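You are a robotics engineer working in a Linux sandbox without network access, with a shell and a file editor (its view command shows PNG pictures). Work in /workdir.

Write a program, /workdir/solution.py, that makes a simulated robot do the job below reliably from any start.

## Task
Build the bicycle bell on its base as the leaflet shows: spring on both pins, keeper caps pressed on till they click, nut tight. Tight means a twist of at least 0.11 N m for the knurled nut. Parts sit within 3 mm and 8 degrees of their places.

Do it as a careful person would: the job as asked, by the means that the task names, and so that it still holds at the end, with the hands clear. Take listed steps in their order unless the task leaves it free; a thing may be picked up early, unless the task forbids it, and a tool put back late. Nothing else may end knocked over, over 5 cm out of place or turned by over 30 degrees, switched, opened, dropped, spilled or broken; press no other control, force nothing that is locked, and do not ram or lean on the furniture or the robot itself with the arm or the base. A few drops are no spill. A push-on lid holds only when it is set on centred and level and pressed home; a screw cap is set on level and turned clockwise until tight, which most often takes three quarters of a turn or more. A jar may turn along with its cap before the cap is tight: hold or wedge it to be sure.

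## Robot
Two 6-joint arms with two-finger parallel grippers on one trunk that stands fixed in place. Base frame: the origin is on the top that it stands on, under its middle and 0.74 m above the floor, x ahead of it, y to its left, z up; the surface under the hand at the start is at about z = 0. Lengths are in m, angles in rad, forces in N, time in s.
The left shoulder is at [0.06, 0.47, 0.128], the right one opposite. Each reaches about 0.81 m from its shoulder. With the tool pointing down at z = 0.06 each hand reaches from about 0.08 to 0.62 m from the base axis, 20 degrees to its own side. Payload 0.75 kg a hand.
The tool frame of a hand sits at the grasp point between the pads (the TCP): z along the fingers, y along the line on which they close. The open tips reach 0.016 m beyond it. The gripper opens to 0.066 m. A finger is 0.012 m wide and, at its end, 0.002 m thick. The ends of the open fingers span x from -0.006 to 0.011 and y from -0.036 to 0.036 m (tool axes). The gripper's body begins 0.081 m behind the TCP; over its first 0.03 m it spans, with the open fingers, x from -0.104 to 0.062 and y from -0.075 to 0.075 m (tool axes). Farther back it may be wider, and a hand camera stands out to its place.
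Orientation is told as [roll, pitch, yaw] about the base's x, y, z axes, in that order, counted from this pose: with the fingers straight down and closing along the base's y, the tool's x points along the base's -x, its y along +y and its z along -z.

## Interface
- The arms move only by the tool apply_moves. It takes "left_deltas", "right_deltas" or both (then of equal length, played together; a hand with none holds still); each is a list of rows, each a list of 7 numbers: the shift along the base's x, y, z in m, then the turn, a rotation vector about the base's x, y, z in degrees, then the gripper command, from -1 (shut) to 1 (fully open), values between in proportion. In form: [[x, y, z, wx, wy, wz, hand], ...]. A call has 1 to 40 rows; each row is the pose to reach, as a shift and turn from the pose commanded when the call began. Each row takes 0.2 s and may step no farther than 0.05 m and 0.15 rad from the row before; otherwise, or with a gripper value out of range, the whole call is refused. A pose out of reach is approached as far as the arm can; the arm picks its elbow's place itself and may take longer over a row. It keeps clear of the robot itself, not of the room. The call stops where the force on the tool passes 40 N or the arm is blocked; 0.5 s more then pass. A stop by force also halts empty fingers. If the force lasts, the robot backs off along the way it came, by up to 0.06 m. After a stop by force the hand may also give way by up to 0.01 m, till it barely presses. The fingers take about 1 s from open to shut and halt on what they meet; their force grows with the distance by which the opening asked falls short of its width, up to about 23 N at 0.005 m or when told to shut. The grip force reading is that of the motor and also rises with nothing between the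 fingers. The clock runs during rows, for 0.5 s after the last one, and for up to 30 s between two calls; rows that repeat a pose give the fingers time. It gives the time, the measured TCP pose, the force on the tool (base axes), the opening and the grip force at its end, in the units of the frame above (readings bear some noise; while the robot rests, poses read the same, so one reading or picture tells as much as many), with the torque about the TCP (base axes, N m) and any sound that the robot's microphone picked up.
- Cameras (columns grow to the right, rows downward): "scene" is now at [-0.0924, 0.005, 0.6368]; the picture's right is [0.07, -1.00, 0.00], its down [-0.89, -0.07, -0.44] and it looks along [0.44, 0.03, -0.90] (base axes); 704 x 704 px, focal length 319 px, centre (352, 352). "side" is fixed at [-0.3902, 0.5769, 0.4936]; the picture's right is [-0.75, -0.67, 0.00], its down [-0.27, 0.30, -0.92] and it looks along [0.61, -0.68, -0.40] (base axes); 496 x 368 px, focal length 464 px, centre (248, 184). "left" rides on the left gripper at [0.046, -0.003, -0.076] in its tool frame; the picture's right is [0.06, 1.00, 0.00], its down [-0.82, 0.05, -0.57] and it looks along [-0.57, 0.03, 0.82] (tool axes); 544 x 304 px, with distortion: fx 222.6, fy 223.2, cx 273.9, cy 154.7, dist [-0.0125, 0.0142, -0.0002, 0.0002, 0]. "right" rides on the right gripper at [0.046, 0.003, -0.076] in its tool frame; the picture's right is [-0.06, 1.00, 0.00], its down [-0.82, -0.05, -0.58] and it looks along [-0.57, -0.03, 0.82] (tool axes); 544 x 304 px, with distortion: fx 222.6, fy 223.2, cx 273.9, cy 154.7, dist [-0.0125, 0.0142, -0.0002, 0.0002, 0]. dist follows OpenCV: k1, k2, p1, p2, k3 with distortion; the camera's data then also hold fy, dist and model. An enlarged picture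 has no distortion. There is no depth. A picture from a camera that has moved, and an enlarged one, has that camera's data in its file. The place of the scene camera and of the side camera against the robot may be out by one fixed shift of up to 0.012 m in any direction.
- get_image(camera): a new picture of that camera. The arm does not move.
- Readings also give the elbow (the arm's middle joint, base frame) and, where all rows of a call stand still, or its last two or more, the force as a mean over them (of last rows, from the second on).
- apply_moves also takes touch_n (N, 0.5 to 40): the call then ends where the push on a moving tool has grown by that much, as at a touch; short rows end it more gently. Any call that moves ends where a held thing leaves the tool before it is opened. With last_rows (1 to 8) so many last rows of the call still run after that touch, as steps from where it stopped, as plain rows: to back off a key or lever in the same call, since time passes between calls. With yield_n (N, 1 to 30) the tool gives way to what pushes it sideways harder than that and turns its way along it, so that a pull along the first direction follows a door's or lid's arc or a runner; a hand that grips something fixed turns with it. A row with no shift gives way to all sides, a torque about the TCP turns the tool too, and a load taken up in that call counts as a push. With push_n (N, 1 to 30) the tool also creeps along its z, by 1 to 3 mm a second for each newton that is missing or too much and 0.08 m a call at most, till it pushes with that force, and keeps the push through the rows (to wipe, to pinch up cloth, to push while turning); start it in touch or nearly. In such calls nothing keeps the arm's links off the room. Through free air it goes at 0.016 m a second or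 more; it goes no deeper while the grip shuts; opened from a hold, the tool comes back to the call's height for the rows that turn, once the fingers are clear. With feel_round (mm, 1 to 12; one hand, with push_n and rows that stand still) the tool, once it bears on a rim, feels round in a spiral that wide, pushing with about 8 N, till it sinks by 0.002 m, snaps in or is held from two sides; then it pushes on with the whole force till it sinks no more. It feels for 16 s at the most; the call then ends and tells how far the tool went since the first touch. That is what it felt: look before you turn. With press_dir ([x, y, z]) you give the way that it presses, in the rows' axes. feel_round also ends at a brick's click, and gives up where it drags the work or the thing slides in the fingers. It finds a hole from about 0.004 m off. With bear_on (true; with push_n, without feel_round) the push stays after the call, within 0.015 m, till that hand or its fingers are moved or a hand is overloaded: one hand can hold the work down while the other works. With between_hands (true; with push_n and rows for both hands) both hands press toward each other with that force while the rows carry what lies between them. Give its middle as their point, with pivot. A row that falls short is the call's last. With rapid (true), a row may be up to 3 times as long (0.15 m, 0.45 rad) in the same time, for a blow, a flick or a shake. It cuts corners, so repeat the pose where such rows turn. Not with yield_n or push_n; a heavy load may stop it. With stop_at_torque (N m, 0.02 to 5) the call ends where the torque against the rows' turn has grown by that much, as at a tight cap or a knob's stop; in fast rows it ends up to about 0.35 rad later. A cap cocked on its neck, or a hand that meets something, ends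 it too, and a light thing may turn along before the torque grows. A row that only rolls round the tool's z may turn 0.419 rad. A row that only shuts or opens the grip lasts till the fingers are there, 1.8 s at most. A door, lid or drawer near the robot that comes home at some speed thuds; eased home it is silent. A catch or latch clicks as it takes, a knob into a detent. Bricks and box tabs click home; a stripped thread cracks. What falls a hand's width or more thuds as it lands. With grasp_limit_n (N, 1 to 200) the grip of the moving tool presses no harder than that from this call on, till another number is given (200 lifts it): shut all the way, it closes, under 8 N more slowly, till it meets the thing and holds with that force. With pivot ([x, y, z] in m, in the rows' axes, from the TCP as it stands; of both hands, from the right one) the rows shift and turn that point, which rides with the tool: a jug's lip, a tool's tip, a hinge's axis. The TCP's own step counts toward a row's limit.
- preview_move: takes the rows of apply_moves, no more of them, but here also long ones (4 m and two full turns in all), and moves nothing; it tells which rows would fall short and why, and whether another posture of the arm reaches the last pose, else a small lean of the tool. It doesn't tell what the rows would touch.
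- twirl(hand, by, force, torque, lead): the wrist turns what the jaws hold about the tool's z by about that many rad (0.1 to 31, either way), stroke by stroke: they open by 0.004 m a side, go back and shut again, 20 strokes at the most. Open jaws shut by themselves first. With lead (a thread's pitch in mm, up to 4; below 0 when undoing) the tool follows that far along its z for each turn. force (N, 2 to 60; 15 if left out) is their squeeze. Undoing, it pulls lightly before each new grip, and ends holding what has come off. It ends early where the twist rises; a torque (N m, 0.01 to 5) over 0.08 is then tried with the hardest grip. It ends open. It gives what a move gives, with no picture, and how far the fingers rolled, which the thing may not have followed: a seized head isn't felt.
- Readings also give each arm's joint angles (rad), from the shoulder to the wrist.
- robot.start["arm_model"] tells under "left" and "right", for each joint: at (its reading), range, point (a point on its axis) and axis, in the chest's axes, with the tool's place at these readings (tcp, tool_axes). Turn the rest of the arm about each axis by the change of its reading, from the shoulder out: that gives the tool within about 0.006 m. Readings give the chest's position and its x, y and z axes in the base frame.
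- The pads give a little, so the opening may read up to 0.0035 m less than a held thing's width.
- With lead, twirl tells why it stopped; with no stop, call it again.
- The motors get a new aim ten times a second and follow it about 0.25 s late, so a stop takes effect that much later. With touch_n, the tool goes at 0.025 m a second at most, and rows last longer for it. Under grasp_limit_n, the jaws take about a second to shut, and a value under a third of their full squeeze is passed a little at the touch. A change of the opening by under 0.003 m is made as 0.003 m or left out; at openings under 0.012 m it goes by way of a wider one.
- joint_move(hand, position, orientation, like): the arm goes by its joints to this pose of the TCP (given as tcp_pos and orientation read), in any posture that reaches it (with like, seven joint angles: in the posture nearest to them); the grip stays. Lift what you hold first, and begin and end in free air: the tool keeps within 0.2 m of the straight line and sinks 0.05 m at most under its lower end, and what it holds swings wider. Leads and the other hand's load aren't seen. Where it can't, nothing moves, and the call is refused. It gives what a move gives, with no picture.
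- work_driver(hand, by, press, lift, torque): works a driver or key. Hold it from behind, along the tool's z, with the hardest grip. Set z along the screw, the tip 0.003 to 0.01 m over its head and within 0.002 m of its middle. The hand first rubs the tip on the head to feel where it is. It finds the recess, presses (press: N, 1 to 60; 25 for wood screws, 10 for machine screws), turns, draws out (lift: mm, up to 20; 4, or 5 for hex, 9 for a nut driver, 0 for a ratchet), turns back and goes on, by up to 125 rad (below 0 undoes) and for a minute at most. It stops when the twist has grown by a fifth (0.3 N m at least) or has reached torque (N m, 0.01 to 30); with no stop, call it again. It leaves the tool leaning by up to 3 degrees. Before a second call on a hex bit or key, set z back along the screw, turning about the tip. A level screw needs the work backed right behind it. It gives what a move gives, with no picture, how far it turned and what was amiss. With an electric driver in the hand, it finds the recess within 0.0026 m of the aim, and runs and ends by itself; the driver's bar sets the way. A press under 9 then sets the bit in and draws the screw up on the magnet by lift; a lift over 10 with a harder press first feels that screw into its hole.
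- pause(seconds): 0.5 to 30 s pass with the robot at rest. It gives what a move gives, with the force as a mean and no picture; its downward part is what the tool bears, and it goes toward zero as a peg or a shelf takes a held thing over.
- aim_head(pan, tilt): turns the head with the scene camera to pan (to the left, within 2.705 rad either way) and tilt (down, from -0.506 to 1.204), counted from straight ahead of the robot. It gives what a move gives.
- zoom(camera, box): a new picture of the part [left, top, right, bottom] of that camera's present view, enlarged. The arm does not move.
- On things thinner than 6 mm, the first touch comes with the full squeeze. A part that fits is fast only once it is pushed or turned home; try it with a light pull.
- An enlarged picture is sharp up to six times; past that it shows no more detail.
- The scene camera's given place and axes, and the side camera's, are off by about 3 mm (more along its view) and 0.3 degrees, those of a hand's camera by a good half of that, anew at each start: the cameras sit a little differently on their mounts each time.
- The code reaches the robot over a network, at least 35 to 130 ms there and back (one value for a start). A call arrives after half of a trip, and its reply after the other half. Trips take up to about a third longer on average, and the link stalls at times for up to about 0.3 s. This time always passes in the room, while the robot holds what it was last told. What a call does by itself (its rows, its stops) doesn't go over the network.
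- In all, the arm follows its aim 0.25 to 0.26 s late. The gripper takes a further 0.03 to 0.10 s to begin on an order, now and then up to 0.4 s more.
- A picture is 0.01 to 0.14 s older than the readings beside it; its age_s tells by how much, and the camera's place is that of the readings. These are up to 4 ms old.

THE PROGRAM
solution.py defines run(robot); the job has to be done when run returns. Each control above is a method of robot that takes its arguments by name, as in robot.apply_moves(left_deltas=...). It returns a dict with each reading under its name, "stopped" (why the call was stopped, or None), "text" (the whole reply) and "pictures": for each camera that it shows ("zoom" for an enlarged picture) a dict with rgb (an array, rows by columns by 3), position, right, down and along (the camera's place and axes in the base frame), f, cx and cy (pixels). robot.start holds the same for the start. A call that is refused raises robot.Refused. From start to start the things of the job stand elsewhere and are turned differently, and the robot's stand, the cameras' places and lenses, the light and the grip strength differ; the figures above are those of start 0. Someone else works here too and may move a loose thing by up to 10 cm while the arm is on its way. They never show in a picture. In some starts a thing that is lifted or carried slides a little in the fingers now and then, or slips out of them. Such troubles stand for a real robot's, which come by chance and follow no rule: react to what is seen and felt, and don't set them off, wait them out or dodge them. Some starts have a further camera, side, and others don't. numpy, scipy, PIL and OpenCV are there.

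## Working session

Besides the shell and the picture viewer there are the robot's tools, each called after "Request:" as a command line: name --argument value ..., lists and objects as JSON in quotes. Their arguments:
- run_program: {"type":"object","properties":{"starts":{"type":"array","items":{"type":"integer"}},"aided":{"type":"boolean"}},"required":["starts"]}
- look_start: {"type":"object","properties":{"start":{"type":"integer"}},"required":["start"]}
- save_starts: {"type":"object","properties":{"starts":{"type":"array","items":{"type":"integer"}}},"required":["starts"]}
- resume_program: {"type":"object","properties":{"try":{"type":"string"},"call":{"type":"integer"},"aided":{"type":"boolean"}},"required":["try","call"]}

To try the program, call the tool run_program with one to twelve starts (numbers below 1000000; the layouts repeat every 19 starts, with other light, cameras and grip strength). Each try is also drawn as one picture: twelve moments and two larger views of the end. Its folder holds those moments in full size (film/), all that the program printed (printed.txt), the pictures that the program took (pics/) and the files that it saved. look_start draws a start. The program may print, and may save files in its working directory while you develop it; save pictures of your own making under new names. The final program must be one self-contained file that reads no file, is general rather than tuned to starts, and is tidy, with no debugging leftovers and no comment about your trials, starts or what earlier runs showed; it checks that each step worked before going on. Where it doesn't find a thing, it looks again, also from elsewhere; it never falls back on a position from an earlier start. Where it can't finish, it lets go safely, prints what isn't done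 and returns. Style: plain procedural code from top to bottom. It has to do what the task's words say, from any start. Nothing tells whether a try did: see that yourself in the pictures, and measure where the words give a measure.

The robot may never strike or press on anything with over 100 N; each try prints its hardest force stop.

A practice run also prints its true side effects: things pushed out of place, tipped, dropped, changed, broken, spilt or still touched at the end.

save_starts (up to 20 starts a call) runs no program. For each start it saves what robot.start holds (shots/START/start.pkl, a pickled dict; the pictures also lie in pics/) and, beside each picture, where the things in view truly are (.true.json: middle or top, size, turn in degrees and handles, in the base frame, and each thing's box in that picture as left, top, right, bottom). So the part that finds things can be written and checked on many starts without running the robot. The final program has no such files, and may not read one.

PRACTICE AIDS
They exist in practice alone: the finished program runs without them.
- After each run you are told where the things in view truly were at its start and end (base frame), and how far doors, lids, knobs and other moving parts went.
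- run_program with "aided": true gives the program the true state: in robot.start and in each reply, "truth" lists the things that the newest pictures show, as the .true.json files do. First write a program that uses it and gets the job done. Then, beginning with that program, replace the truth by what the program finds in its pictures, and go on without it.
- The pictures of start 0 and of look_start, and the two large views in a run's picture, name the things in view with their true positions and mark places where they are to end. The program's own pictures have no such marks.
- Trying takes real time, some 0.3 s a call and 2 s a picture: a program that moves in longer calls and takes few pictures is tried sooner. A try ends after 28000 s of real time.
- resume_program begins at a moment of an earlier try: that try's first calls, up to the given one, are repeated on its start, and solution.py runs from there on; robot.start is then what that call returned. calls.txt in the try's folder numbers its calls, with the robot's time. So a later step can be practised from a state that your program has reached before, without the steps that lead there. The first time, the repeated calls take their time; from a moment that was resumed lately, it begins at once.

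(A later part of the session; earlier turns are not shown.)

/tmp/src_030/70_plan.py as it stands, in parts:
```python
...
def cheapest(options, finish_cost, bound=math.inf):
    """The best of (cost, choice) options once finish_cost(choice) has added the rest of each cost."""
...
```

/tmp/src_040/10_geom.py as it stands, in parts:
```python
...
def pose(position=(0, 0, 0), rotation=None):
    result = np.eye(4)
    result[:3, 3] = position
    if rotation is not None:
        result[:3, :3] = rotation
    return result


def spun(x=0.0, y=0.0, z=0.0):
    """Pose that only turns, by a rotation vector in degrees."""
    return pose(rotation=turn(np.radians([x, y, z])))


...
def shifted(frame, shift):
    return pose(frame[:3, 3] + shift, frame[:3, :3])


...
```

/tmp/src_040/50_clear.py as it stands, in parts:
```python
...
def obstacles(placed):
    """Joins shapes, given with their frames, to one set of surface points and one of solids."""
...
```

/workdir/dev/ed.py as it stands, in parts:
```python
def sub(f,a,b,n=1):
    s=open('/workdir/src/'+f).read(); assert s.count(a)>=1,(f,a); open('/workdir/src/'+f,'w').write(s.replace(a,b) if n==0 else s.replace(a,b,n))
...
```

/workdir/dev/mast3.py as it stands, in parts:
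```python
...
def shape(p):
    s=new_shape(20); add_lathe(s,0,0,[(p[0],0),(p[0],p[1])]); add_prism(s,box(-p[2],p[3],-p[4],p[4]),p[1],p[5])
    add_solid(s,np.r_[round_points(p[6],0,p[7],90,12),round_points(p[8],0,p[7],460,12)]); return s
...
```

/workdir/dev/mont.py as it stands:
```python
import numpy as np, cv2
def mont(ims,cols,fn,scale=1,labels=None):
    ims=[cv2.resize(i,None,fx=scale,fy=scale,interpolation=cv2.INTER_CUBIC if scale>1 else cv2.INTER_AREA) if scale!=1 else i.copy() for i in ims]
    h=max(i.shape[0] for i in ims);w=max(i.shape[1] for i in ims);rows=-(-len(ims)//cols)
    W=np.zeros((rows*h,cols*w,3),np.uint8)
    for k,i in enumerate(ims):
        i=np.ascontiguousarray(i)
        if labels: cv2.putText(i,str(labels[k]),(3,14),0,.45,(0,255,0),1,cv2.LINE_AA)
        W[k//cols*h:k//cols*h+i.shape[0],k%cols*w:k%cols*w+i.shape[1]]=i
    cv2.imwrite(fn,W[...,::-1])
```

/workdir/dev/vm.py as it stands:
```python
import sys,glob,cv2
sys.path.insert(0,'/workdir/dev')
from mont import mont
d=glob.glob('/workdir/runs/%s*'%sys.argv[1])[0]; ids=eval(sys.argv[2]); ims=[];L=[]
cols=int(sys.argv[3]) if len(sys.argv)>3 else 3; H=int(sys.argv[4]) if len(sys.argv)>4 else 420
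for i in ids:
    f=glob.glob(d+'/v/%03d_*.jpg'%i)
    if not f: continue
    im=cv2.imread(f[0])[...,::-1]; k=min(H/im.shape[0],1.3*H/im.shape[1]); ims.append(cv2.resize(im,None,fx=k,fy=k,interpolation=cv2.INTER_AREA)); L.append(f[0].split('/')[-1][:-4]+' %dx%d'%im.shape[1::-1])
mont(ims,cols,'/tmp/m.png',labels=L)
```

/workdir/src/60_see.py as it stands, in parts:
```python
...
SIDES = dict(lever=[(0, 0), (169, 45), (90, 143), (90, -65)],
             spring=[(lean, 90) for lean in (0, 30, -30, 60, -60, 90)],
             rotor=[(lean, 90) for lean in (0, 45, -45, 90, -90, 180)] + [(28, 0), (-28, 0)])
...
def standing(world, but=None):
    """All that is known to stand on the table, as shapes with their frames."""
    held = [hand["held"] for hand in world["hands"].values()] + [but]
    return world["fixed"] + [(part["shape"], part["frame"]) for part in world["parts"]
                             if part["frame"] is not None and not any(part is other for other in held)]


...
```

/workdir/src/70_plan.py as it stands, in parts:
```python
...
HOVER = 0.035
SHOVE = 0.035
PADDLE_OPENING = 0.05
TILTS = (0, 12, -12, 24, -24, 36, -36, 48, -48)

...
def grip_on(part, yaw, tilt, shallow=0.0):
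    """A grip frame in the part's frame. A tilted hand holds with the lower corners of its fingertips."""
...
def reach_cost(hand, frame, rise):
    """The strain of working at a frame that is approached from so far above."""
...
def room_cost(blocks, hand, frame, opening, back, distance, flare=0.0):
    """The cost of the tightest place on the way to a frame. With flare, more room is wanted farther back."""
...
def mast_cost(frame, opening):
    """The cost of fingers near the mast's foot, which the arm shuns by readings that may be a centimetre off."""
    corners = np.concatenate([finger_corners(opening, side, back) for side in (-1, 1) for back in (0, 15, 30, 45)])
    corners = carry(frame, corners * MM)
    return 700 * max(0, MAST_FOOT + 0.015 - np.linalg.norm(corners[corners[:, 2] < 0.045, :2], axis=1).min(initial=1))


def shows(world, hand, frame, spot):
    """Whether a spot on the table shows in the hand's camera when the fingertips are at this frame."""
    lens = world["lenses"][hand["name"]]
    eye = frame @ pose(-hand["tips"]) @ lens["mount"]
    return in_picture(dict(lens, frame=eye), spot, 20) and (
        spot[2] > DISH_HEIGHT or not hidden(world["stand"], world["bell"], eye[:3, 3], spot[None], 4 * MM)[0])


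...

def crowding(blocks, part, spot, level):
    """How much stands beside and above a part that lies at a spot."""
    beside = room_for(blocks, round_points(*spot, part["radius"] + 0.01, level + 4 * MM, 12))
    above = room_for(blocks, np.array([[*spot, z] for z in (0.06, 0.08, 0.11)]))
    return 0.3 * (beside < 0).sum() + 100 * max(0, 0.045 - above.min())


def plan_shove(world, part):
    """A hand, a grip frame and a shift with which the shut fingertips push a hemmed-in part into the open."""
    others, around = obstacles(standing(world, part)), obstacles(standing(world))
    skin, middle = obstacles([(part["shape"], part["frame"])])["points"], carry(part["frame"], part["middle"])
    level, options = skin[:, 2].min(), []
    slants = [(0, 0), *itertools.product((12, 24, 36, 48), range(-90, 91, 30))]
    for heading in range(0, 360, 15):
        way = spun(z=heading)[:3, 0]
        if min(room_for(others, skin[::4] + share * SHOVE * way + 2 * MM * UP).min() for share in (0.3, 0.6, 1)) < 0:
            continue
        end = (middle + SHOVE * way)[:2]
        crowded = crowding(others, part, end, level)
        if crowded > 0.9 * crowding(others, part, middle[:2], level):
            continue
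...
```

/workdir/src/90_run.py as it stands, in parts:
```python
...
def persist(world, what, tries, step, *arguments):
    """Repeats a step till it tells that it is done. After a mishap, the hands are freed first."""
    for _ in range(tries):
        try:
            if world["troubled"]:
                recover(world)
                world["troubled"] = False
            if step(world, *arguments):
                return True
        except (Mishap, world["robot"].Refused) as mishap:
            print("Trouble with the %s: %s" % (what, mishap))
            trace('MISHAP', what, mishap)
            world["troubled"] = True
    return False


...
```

```bash
cd /workdir; for s in 11 4 14 18; do echo "######## $s"; grep "MISHAP\|== \|identify \|####\|CHAOS\|TRUTH\|askew" runs/041_start$s/dbg.txt | sed -n '/knock/,$p' | cut -c1-150 | uniq | head -28; done
```

```text
######## 11
== knock 208
== centre left 0.0
  askew 2.31
  TRUTH bell yaw -89.5 lever [0.311, 0.12] z[0.078, 0.095] y-88 t0
  askew -18.97
  TRUTH bell yaw -89.5 lever [0.314, 0.123] z[0.075, 0.099] y-109 t5
#### checkpoint 146 spring t=145
== centre left 0.0
  askew -18.49
  TRUTH bell yaw -89.5 lever [0.314, 0.123] z[0.075, 0.099] y-109 t5
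  askew -0.19
  TRUTH bell yaw -89.5 lever [0.311, 0.121] z[0.075, 0.1] y-90 t6
== plan spring left 24.0
CHAOS drop spring [0.2375, 0.156, 0.1552]
  REPLY CHAOS the held thing left the tool 
MISHAP spring CHAOS the held thing left the tool
#### checkpoint 212 spring t=186
  identify spring scene [253. 166.  17.] 25 0.03 | true [183. 145.  17.] 135
  identify spring scene [182. 148.  17.] 87 0.86 | true [183. 145.  17.] 135
  identify spring scene [258. 166.  17.] 84 0.04 | true [183. 145.  17.] 135
  identify spring scene [182. 148.  17.] 65 0.87 | true [183. 145.  17.] 135
  identify spring scene [ 534. -168.    3.] 56 0.08 | true [183. 145.  17.] 135
  identify spring left [182. 148.  17.] 34 0.74 | true [183. 145.  17.] 135
== plan spring left 36.0
MISHAP spring the lever has swung away
MISHAP spring there is no place to put it down
MISHAP lever there is no place to put it down
MISHAP arms there is no place to put it down
######## 4
== knock 208
== centre left -12.0
  askew 0.26
  TRUTH bell yaw -89.8 lever [0.261, -0.079] z[0.075, 0.1] y-89 t6
  askew -20.56
  TRUTH bell yaw -89.8 lever [0.264, -0.077] z[0.075, 0.099] y-111 t5
#### checkpoint 167 spring t=158
== centre left -12.0
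  askew -20.06
  TRUTH bell yaw -89.8 lever [0.264, -0.077] z[0.075, 0.099] y-111 t5
  askew -0.54
  TRUTH bell yaw -89.8 lever [0.261, -0.079] z[0.075, 0.099] y-91 t6
== plan spring right 24.0
CHAOS drop spring [0.2898, -0.0163, 0.2146]
  REPLY CHAOS the held thing left the tool 
MISHAP spring CHAOS the held thing left the tool
#### checkpoint 236 spring t=210
  identify spring scene [328.  56.  17.] 84 0.04 | true [328.  56.  61.] 0
  identify spring scene [ 289. -114.    3.] 7 0.1 | true [328.  56.  61.] 0
  identify spring scene [ 283. -124.    3.] 14 0.1 | true [328.  56.  61.] 0
  identify spring right [334.  60.  17.] 44 0.02 | true [328.  56.  61.] 0
  identify spring right [ 287. -116.    3.] 0 0.95 | true [328.  56.  61.] 0
  identify spring right [ 286. -117.    3.] 0 1.13 | true [328.  56.  61.] 0
MISHAP spring no hand can take it
#### checkpoint 262 spring t=277
  identify spring right [ 286. -117.    3.] 2 1.17 | true [328.  56.  61.] 0
MISHAP spring no hand can take it
#### checkpoint 266 spring t=308
######## 14
== knock 235
== centre left 0.0
  askew 0.03
  TRUTH bell yaw -90.2 lever [0.311, 0.02] z[0.078, 0.095] y-90 t0
  askew 6.91
  TRUTH bell yaw -90.2 lever [0.31, 0.02] z[0.075, 0.099] y-83 t5
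#### checkpoint 145 spring t=145
== centre left 0.0
  askew 6.6
  TRUTH bell yaw -90.2 lever [0.31, 0.02] z[0.075, 0.099] y-83 t5
  askew -0.8
  TRUTH bell yaw -90.2 lever [0.311, 0.021] z[0.075, 0.099] y-91 t5
== plan spring left 12.0
CHAOS drop spring [0.3122, 0.1222, 0.1134]
  REPLY CHAOS the held thing left the tool 
MISHAP spring CHAOS the held thing left the tool
#### checkpoint 215 spring t=190
  identify spring scene [302. 123.  25.] 10 0.49 | true [304. 124.  25.] 0
  identify spring scene [302. 123.  25.] 1 0.49 | true [304. 124.  25.] 0
  identify spring left [302. 123.  25.] 14 0.54 | true [304. 124.  25.] 0
== plan spring left 12.0
MISHAP spring stopped in row 5 (left hand): the held thing left the tool; the commanded pose is now the measured one
#### checkpoint 263 spring t=242
  identify spring scene [300. 122.  17.] 89 0.05 | true [270.   0.   3.] 90
  identify spring scene [267.   2.   3.] 85 0.55 | true [270.   0.   3.] 90
  identify spring scene [300. 132.  17.] 57 0.04 | true [270.   0.   3.] 90
  identify spring left [269.  -0.   7.] 80 0.72 | true [270.   0.   3.] 90
MISHAP spring no hand can take it
######## 18
== knock 235
== centre left 0.0
  askew -0.8
  TRUTH bell yaw -90.4 lever [0.161, 0.071] z[0.075, 0.099] y-91 t5
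  askew 7.39
  TRUTH bell yaw -90.4 lever [0.16, 0.07] z[0.075, 0.1] y-83 t6
#### checkpoint 141 spring t=137
== centre left 0.0
  askew 7.24
  TRUTH bell yaw -90.4 lever [0.16, 0.07] z[0.075, 0.1] y-83 t6
  askew -0.74
  TRUTH bell yaw -90.4 lever [0.161, 0.071] z[0.075, 0.099] y-91 t5
== plan spring left -12.0
CHAOS drop spring [0.152, 0.0681, 0.2185]
  REPLY CHAOS the held thing left the tool 
MISHAP spring CHAOS the held thing left the tool
#### checkpoint 205 spring t=178
  identify spring scene [227. 122.  17.] 70 0.04 | true [154.  68.  84.] 46
  identify spring scene [228. 122.  17.] 70 0.03 | true [154.  68.  84.] 46
  identify spring scene [ 562. -508.    3.] 64 0.34 | true [154.  68.  84.] 46
  identify spring left [227. 125.  25.] 0 0.01 | true [154.  68.  84.] 46
  identify spring left [211. -41.   3.] 9 0.03 | true [154.  68.  84.] 46
  identify spring right [227. 118.  17.] 73 0.02 | true [154.  68.  84.] 46
  identify spring right [125. -38.   9.] 32 0.01 | true [154.  68.  84.] 46
  identify spring right [235. 130.  17.] 0 0.0 | true [154.  68.  84.] 46
  identify spring right [ 566. -515.    3.] 84 0.0 | true [154.  68.  84.] 46
  identify spring right [ 525. -494.    3.] 65 0.0 | true [154.  68.  84.] 46
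MISHAP spring what was taken for it is something else
```

```bash
cd /workdir; for s in 9 3 8 12; do echo "######## $s"; grep "MISHAP\|== \|CHAOS\|TRUTH\|askew" runs/041_start$s/dbg.txt | sed -n '/knock/,$p' | sed 's/TRUTH bell yaw//; s/\[[^]]*\] z\[[^]]*\]//g' | tr -s ' ' | paste -sd'|' | cut -c1-900; done
```

```text
######## 9
== knock 208|== centre left 0.0| askew -0.2| -90.4 lever y-90 t4| askew -20.31| -90.4 lever y-110 t6|== centre left 0.0| askew -19.76| -90.4 lever y-110 t6| askew -0.18| -90.4 lever y-90 t6|== plan spring right -12.0|CHAOS drop spring [0.1763, 0.0544, 0.1672]| REPLY CHAOS the held thing left the tool |MISHAP spring CHAOS the held thing left the tool|== plan spring right -12.0|MISHAP spring the fingers did not get down to it|== plan spring right 12.0| -90.4 lever y-90 t0; spring y-95 t0|== centre right 0.0| askew -0.01| -90.4 lever y-90 t0; spring y-95 t0
######## 3
== knock 208|== centre left 0.0| askew 0.57| -90.3 lever y-89 t5| askew -19.75| -90.3 lever y-110 t5|== centre left 0.0| askew -19.29| -90.3 lever y-110 t5| askew -0.43| -90.3 lever y-91 t6|== plan spring left -12.0|CHAOS drop spring [0.2432, 0.1683, 0.1077]| REPLY CHAOS the held thing left the tool |MISHAP spring CHAOS the held thing left the tool|== plan spring left -12.0| -90.3 lever y-90 t0; spring y86 t0|== centre left 0.0| askew 0.01| -90.3 lever y-90 t0; spring y86 t0
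######## 8
== knock 235|== centre right 0.0| askew -0.48| 89.9 lever y89 t4| askew 6.52| 89.9 lever y96 t5|== centre right 0.0| askew 6.23| 89.9 lever y96 t5| askew -0.31| 89.9 lever y89 t5|== plan spring right 12.0|CHAOS drop spring [0.16, -0.0413, 0.1794]| REPLY CHAOS the held thing left the tool |MISHAP spring CHAOS the held thing left the tool|== shove spring right [0.01 0.03 0. ]|== plan spring right 12.0| 89.9 lever y96 t0; spring y-85 t1|== centre right 0.0| askew 5.89| 89.9 lever y96 t0; spring y-85 t1| askew -0.53| 89.9 lever y89 t0; spring y-84 t1
######## 12
== knock 208|== centre left 0.0| askew -0.06| -89.9 lever y-90 t2| askew -20.71| -89.9 lever y-111 t5|== centre left 0.0| askew -20.21| -89.9 lever y-111 t5| askew -0.01| -89.9 lever y-90 t5|== plan spring left 12.0|CHAOS drop spring [0.2948, 0.0959, 0.1366]| REPLY CHAOS the held thing left the tool |MISHAP spring CHAOS the held thing left the tool|== plan spring left 12.0| -89.9 lever y-90 t0; spring y-95 t0|== centre left 0.0| askew 0.05| -89.9 lever y-90 t0; spring y-95 t0
```

```bash
cd /workdir; grep -l "left the tool" runs/*/printed.txt | while read f; do echo "$(dirname $f | cut -c6-): $(grep 'left the tool' $f | grep -v CHAOS | sed 's/Trouble with the //; s/: the held.*//; s/stopped in //' | paste -sd';')"; done | grep -v ": $"; ls runs | grep -c start; head -5 runs/034_start57/calls.txt; grep -n "left the tool" runs/034_start*/calls.txt | cut -c1-250
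```

```text
018_start13: nut: row 1 (left hand)
018_start16: nut: row 2 (right hand)
023_start4: spring: row 25 (right hand)
025_start1: spring: row 5 (left hand)
025_start9: spring: row 14 (right hand)
029_start1: first ring: row 1 (right hand);first ring: row 19 (right hand)
029_start2: nut: row 2 (left hand)
029_start8: spring: row 25 (right hand)
031_start12: first ring: row 24 (right hand)
031_start14: nut: row 1 (right hand)
031_start8: dome: row 2 (left hand)
033_start0: spring: row 19 (left hand);spring: row 2 (left hand)
033_start1: gear: row 13 (right hand)
034_start40: first cap: row 20 (right hand)
034_start41: nut: row 2 (left hand)
034_start57: spring: row 18 (left hand);dome: row 9 (left hand)
040_start11: spring: row 1 (left hand)
041_start14: spring: row 5 (left hand)
133
1 3.7 s apply_moves
2 8.5 s apply_moves
3 9.7 s aim_head
4 9.7 s get_image
5 9.8 s zoom
```

```bash
cd /workdir; ls runs/041_start18/v/id_* | head -3; sed -n '/checkpoint 205/,/MISHAP/p' runs/041_start18/dbg.txt | grep "^  \[v" | paste -sd' '; sed -n '/checkpoint 212/,/MISHAP/p' runs/041_start11/dbg.txt | grep -v "   sink\|   rise" | tr -s ' ' | paste -sd' ' | cut -c600-2600
```

```text
runs/041_start18/v/id_003.pkl
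runs/041_start18/v/id_004.pkl
runs/041_start18/v/id_005.pkl
  [v51 around]   [v52 fixed]   [v53 fixed]   [v54 lever]   [v55 spring]   [v56 spring]   [v57 identify]   [v58 identify]   [v59 identify]   [v60 around]   [v61 identify]   [v62 around]   [v63 identify]   [v64 around]   [v65 around]   [v66 identify]   [v67 identify]   [v68 around]   [v69 identify]   [v70 around]   [v71 identify]   [v72 around]   [v73 identify]
 737 [ 3.39 -0.11 -0.39 0.37 -0.64 0.57]  [v56 identify]  identify spring left [182. 148. 17.] 34 0.74 | true [183. 145. 17.] 135 == plan spring left 36.0  travel left 4 [55. 49. 38.] [55. 38.]  [v57 around]  around 0.55 225 [-0.49 2.59 -1.84 -0.29 0.25 0.11]  [v58 spring]  part spring 0.41 [ 0.98 -0.05 1.42 -1.87 8.13 0.36]  [v59 spring]  part spring 0.42 [-0.22 -0.19 0.36 1.71 -4.63 -0.36]  [v60 spring]  part spring 0.45 [ 0.51 0.36 -0.41 0.64 2.11 -0.55]  shut 39.4 0.25 [-0.21 -0.52 -0.85]  [v61 spring]  part spring 0.45 [ 0.12 -0.64 0.41 0.26 -0.41 -0.38]  [v62 spring]  part spring 0.47 [-0.01 0.22 0.34 0.33 1.59 -0.21]  travel left 4 [19. 41. 18.] [19. 18.]  [v63 spring]  part spring 0.45 [0.26 0.09 0.17 1.77 2.29 0.23]  [v64 fixed]  fixed 0.66 [ 3.09 -1.32 -1.76 -2.01 -0.43 0.21] [-0.82 -1.02 -0.09] [ 0.32 -1.33 -3.13]  [v65 fixed]  fixed 0.76 [ 0.02 -0. 0.08 0.11 0.31 -0.03] [-3.14 -3.21 1.82] [ 0.95 0.62 -3.35]  [v66 lever]  part lever 0.57 [ 0.29 0.31 0.29 0.72 -1.08 0.56]  at [-3.32 -3.62 92.75 2.28 2.84 -0.2 ]  [v67 spring]  part spring 0.36 [ 0.14 -0.29 -0.66 2.62 -3.81 0.41]  [v68 spring]  part spring 0.46 [ 0.25 -0.02 -0.51 -3.87 3.07 -0.87]  [v69 fixed]  fixed 0.7 [ 1.59 1. 0.74 -0.11 -0.17 0.01] [-3.72 -3.03 1.58] [ 1.17 0.37 -3.31]  [v70 lever]  part lever 0.69 [ 0.4 0.13 0.34 -2.69 -2.37 0.03]  at [-1.63 -1.71 23.11 -3.87 3.21 -0.92]  [v71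 spring]  part spring 0.5 [-0.18 0.21 0.24 -0.87 -0.37 -0.25]  [v72 fixed]  fixed 0.66 [-0.05 0.05 0.35 -0.09 -0.19 -0.03] [-5.21 -4.09 0.93] [ 1.08 0.55 -3.32]  at [-0.03 2.26 15.36 -1.99 1.14 -0.59]  short 1.22  [v73 spring]  part spring 0.54 [-0.28 -0.1 0.91 -2.15 1.7 -1.01]  [v74 fixed]  fixed 0.65 [ 0.35 0.13 0.28 -0.16 -0.21 -0.15] [-5.08 -4.2 0.67] [ 0.96 0.73 -3.3 ]  off spring [ 1.04 -1.07 4.02 0.16 -0.95 5.67] -1.55 2.88  seated False [ 0.25 -1.39 4.6 -2.7 0.6 -1.39]  [v75 spring]  part spring 0.47 [-0.25 0.05 0.39 -1.72 -0.24 0.55]  [v76 fixed]  fixed 0.65 [-1.15 -0.54 -0.43 0.05 0.1 0.48] [-5.38 -4.44 0
```

```bash
cd /workdir; python dev/vm.py 041_start18 "[51,55,56,59,60,64]" 3 400; cp /tmp/m.png /tmp/m1.png; a=$(sed -n '/checkpoint 236/,/MISHAP/p' runs/041_start4/dbg.txt | grep -o "^  \[v[0-9]*" | tr -d ' [v' | tail -4 | paste -sd,); python dev/vm.py 041_start4 "[$a]" 4 300; cp /tmp/m.png /tmp/m2.png;  a=$(sed -n '/checkpoint 263/,/MISHAP/p' runs/041_start14/dbg.txt | grep -o "^  \[v[0-9]*" | tr -d ' [v' | tail -4 | paste -sd,); python dev/vm.py 041_start14 "[$a]" 4 300; python -c "
import cv2,numpy as np
I=[cv2.imread(f) for f in('/tmp/m1.png','/tmp/m2.png','/tmp/m.png')]; W=max(i.shape[1] for i in I)
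cv2.imwrite('/tmp/m.png',np.vstack([np.pad(i,((0,0),(0,W-i.shape[1]),(0,0))) for i in I]))"
```

```text
(no output)
```

View /tmp/m.png

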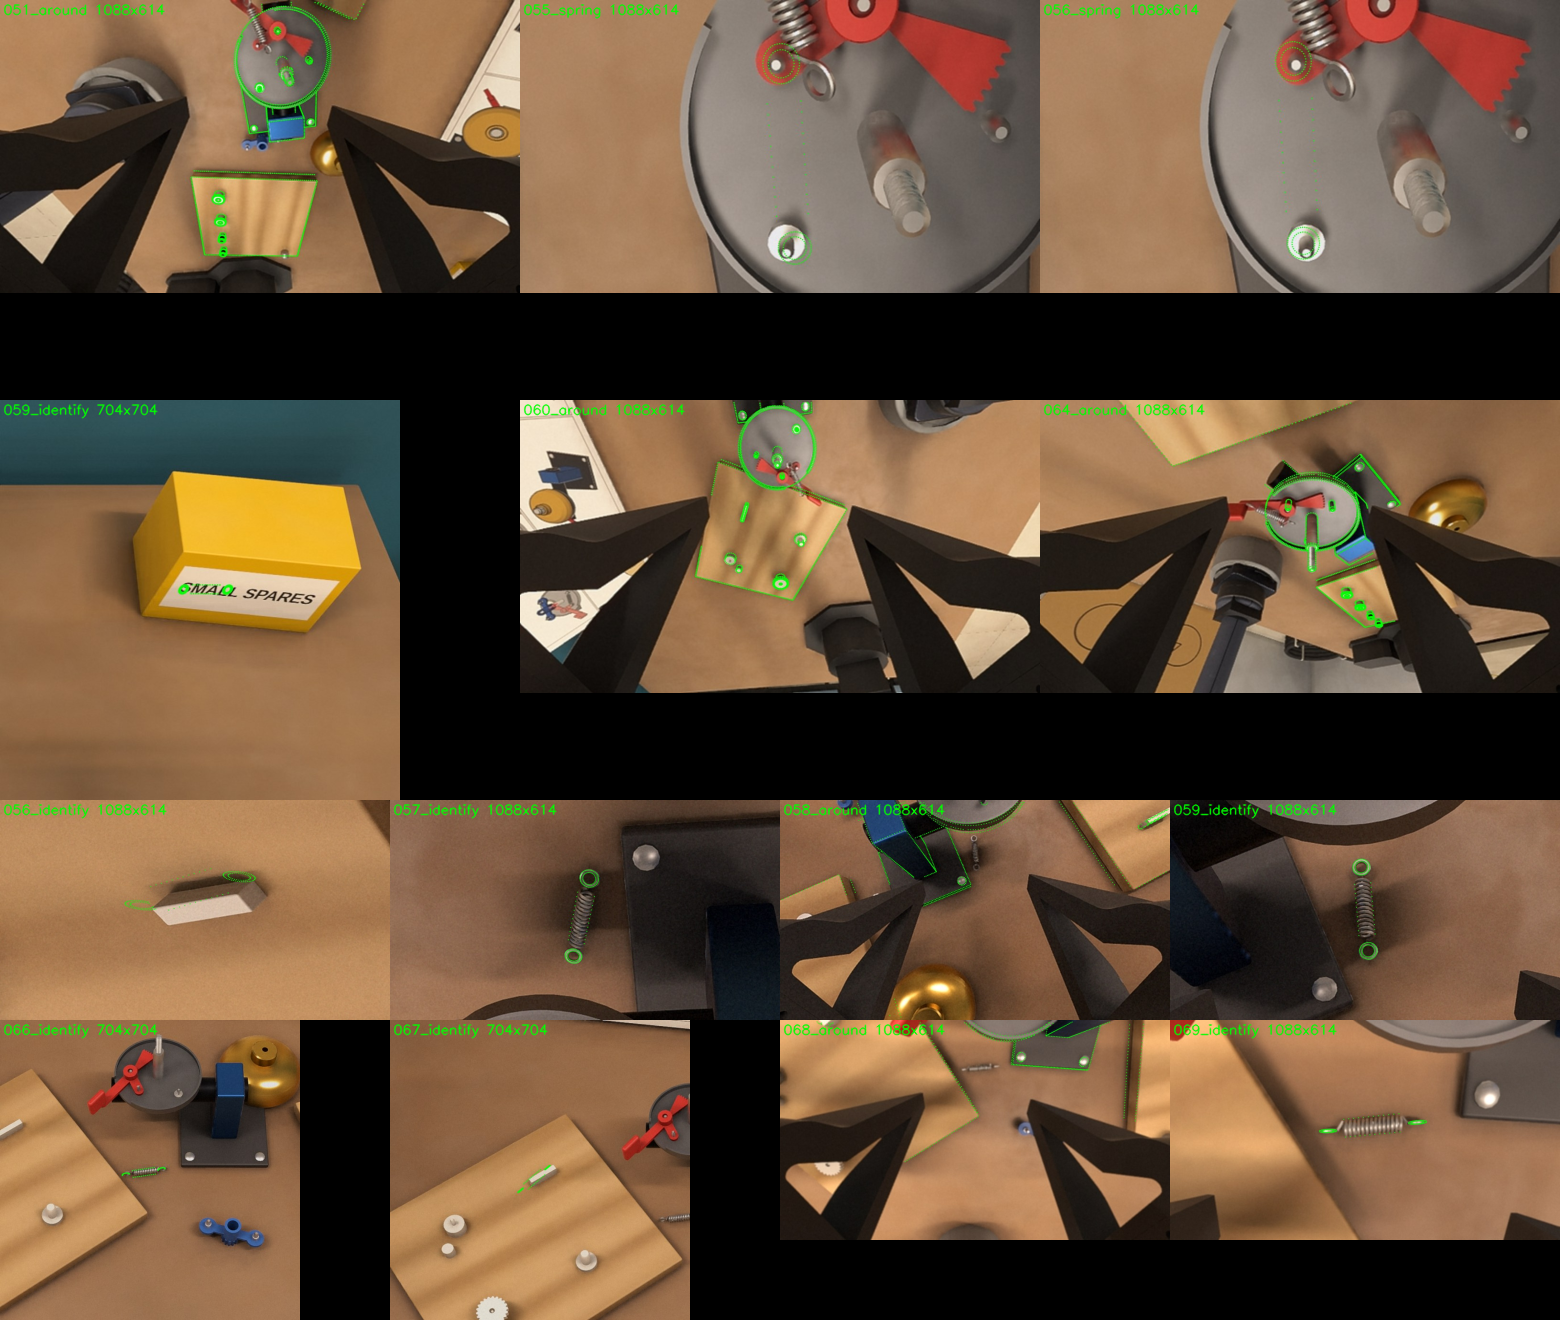

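```bash
cd /workdir; cat dev/drop.py; cat > /tmp/e.py <<'EOF'
exec(open('/workdir/dev/ed.py').read())
sub('60_see.py','(0, 30, -30, 60, -60, 90)]','(0, 45, -45, 90)]')
sub('70_plan.py','''    slants = [(0, 0), *itertools.product((12, 24, 36, 48), range(-90, 91, 30))]''','''    slants = [(0, 0), *itertools.product((12, 24, 36, 48), range(0, 360, 30))]''')
sub('70_plan.py','''def crowding(''','''def unrolled(frame):
    """The frame turned about its x till its y is level."""
    return frame @ spun(x=-math.degrees(math.atan2(frame[2, 1], frame[2, 2])))


def plan_pinch(world, spring):
    """A hand and a grip frame for taking the spring across its coil, which needs the least room."""
    blocks, options = obstacles(standing(world, spring)), []
    ways = itertools.product(world["hands"].values(), (0, 5, -5, 9, -9), (0, 180), range(-48, 49, 6), (0, 15, -15, 30, -30))
    for hand, offset, yaw, tilt, sway in ways:
        frame = unrolled(spring["frame"]) @ pose([offset * MM, 0, 0]) @ spun(z=sway) @ grip_on(spring, yaw, tilt, 0.5 * MM)
        options.append(((tilt / 35) ** 2 + (sway / 20) ** 2 + abs(offset) / 10, (hand, frame)))

    def finish_cost(choice):
        hand, frame = choice
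        cost = reach_cost(hand, frame, HOVER) + mast_cost(frame, COIL_OPENING)
        if cost == math.inf or not shows(world, hand, shifted(frame, -0.02 * frame[:3, 2]), spring["frame"][:3, 3]):
            return math.inf, None
        return cost + room_cost(blocks, hand, frame, COIL_OPENING, -frame[:3, 2], 2 * HOVER), choice

    return cheapest(options, finish_cost)[1]


def crowding(''')
sub('70_plan.py','''PADDLE_OPENING = 0.05
''','''PADDLE_OPENING, COIL_OPENING = 0.05, 0.014
''')
EOF
python /tmp/e.py
```

```text
exec(open('/workdir/dev/plan.py').read().split("if __name__")[0])
rng=np.random.default_rng(int(sys.argv[1])); kinds=sys.argv[2].split(','); N=int(sys.argv[3])
def rest_pose(p):
    k=p['kind']; r=rng.random()
    if k=='spring': T=spun(x=rng.uniform(-90,90))
    elif k=='rotor': T=[np.eye(4),spun(x=90),spun(x=46),spun(x=180),spun(y=21)][rng.integers(5)]
    elif k in('cap','nut'): T=[np.eye(4),spun(x=90),spun(x=180)][rng.integers(3)]
    elif k=='ring': T=np.eye(4)
    else: T=[np.eye(4),spun(x=180)][rng.integers(2)]
    return spun(z=rng.uniform(0,360))@T
for kind in kinds:
  res=[]
  for it in range(N):
    n=rng.integers(19); w=offline(n); w['leaflet']=None
    for p in w['parts']:
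        if p['kind']==kind: break
        p['frame']=seat_of(w,p); p['built']=True
    O=obstacles(standing(w,p)); a=p['frame'][:3,3]; b=w['bell'][:3,3]; T=rest_pose(p)
    for _ in range(500):
        xy=(a+(b-a)*rng.random())[:2]+rng.normal(0,.03,2); lv=[l for l in LEVELS[1:] if room_for(O,np.array([[*xy,l-.002]]))[0]<0][0]
        F=pose([*xy,0])@T@pose(-p['middle']); F[2,3]+=lv-carry(F,p['corners'])[:,2].min()
        if room_for(O,carry(F,np.concatenate([s['skin'] for s in p['shape']['solids']]))).min()>-1e-4: break
    p['frame']=settled(p,F); p['pegged']=False; s='%d %s l%.0f'%(n,np.round(carry(F,p['middle'])*1e3).astype(int),lean_of(p['frame'])); t0=time.time(); ok=False
    for k in range(4):
        c,pl=plan_direct(w,p)
        if pl: s+=' %s(%.1f)'%(desc(p,pl),c); ok=True; break
        c,pl=plan_relay(w,p)
        if not pl: s+=' FAIL'; break
        B=obstacles(standing(w,p)); F0=F=plan_place(B,free_spots(w,B,p),pl['hand'],p,pl['grip'])[1]
        s+=' [%s(%.1f)>l%.0f]'%(desc(p,pl),c,lean_of(F))
        if kind!='spring':
            z=F[:3,2]; z2=UP if z[2]>.7 else unit(z*[1,1,0]); F=pose(F[:3,3],turn(unit(np.cross(z,z2))*math.acos(min(1,z@z2)))@F[:3,:3]); F[2,3]+=carry(F0,p['corners'])[:,2].min()-carry(F,p['corners'])[:,2].min()
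        p['frame']=settled(p,F)
    res.append(ok)
    if not ok or len(sys.argv)>4: print('  ',kind,s,'%.0fs'%(time.time()-t0),'d_bell %.0f'%(norm((xy-b[:2]))*1e3),flush=True)
  print(kind,sum(res),'of',N,flush=True)
```

```bash
cd /workdir; wc -l src/*.py
```

```text
    20 src/00_head.py
   232 src/10_geom.py
   251 src/20_shapes.py
   179 src/30_fit.py
   266 src/40_arm.py
   179 src/50_clear.py
   345 src/60_see.py
   317 src/70_plan.py
   564 src/80_act.py
   280 src/90_run.py
  2633 total
```

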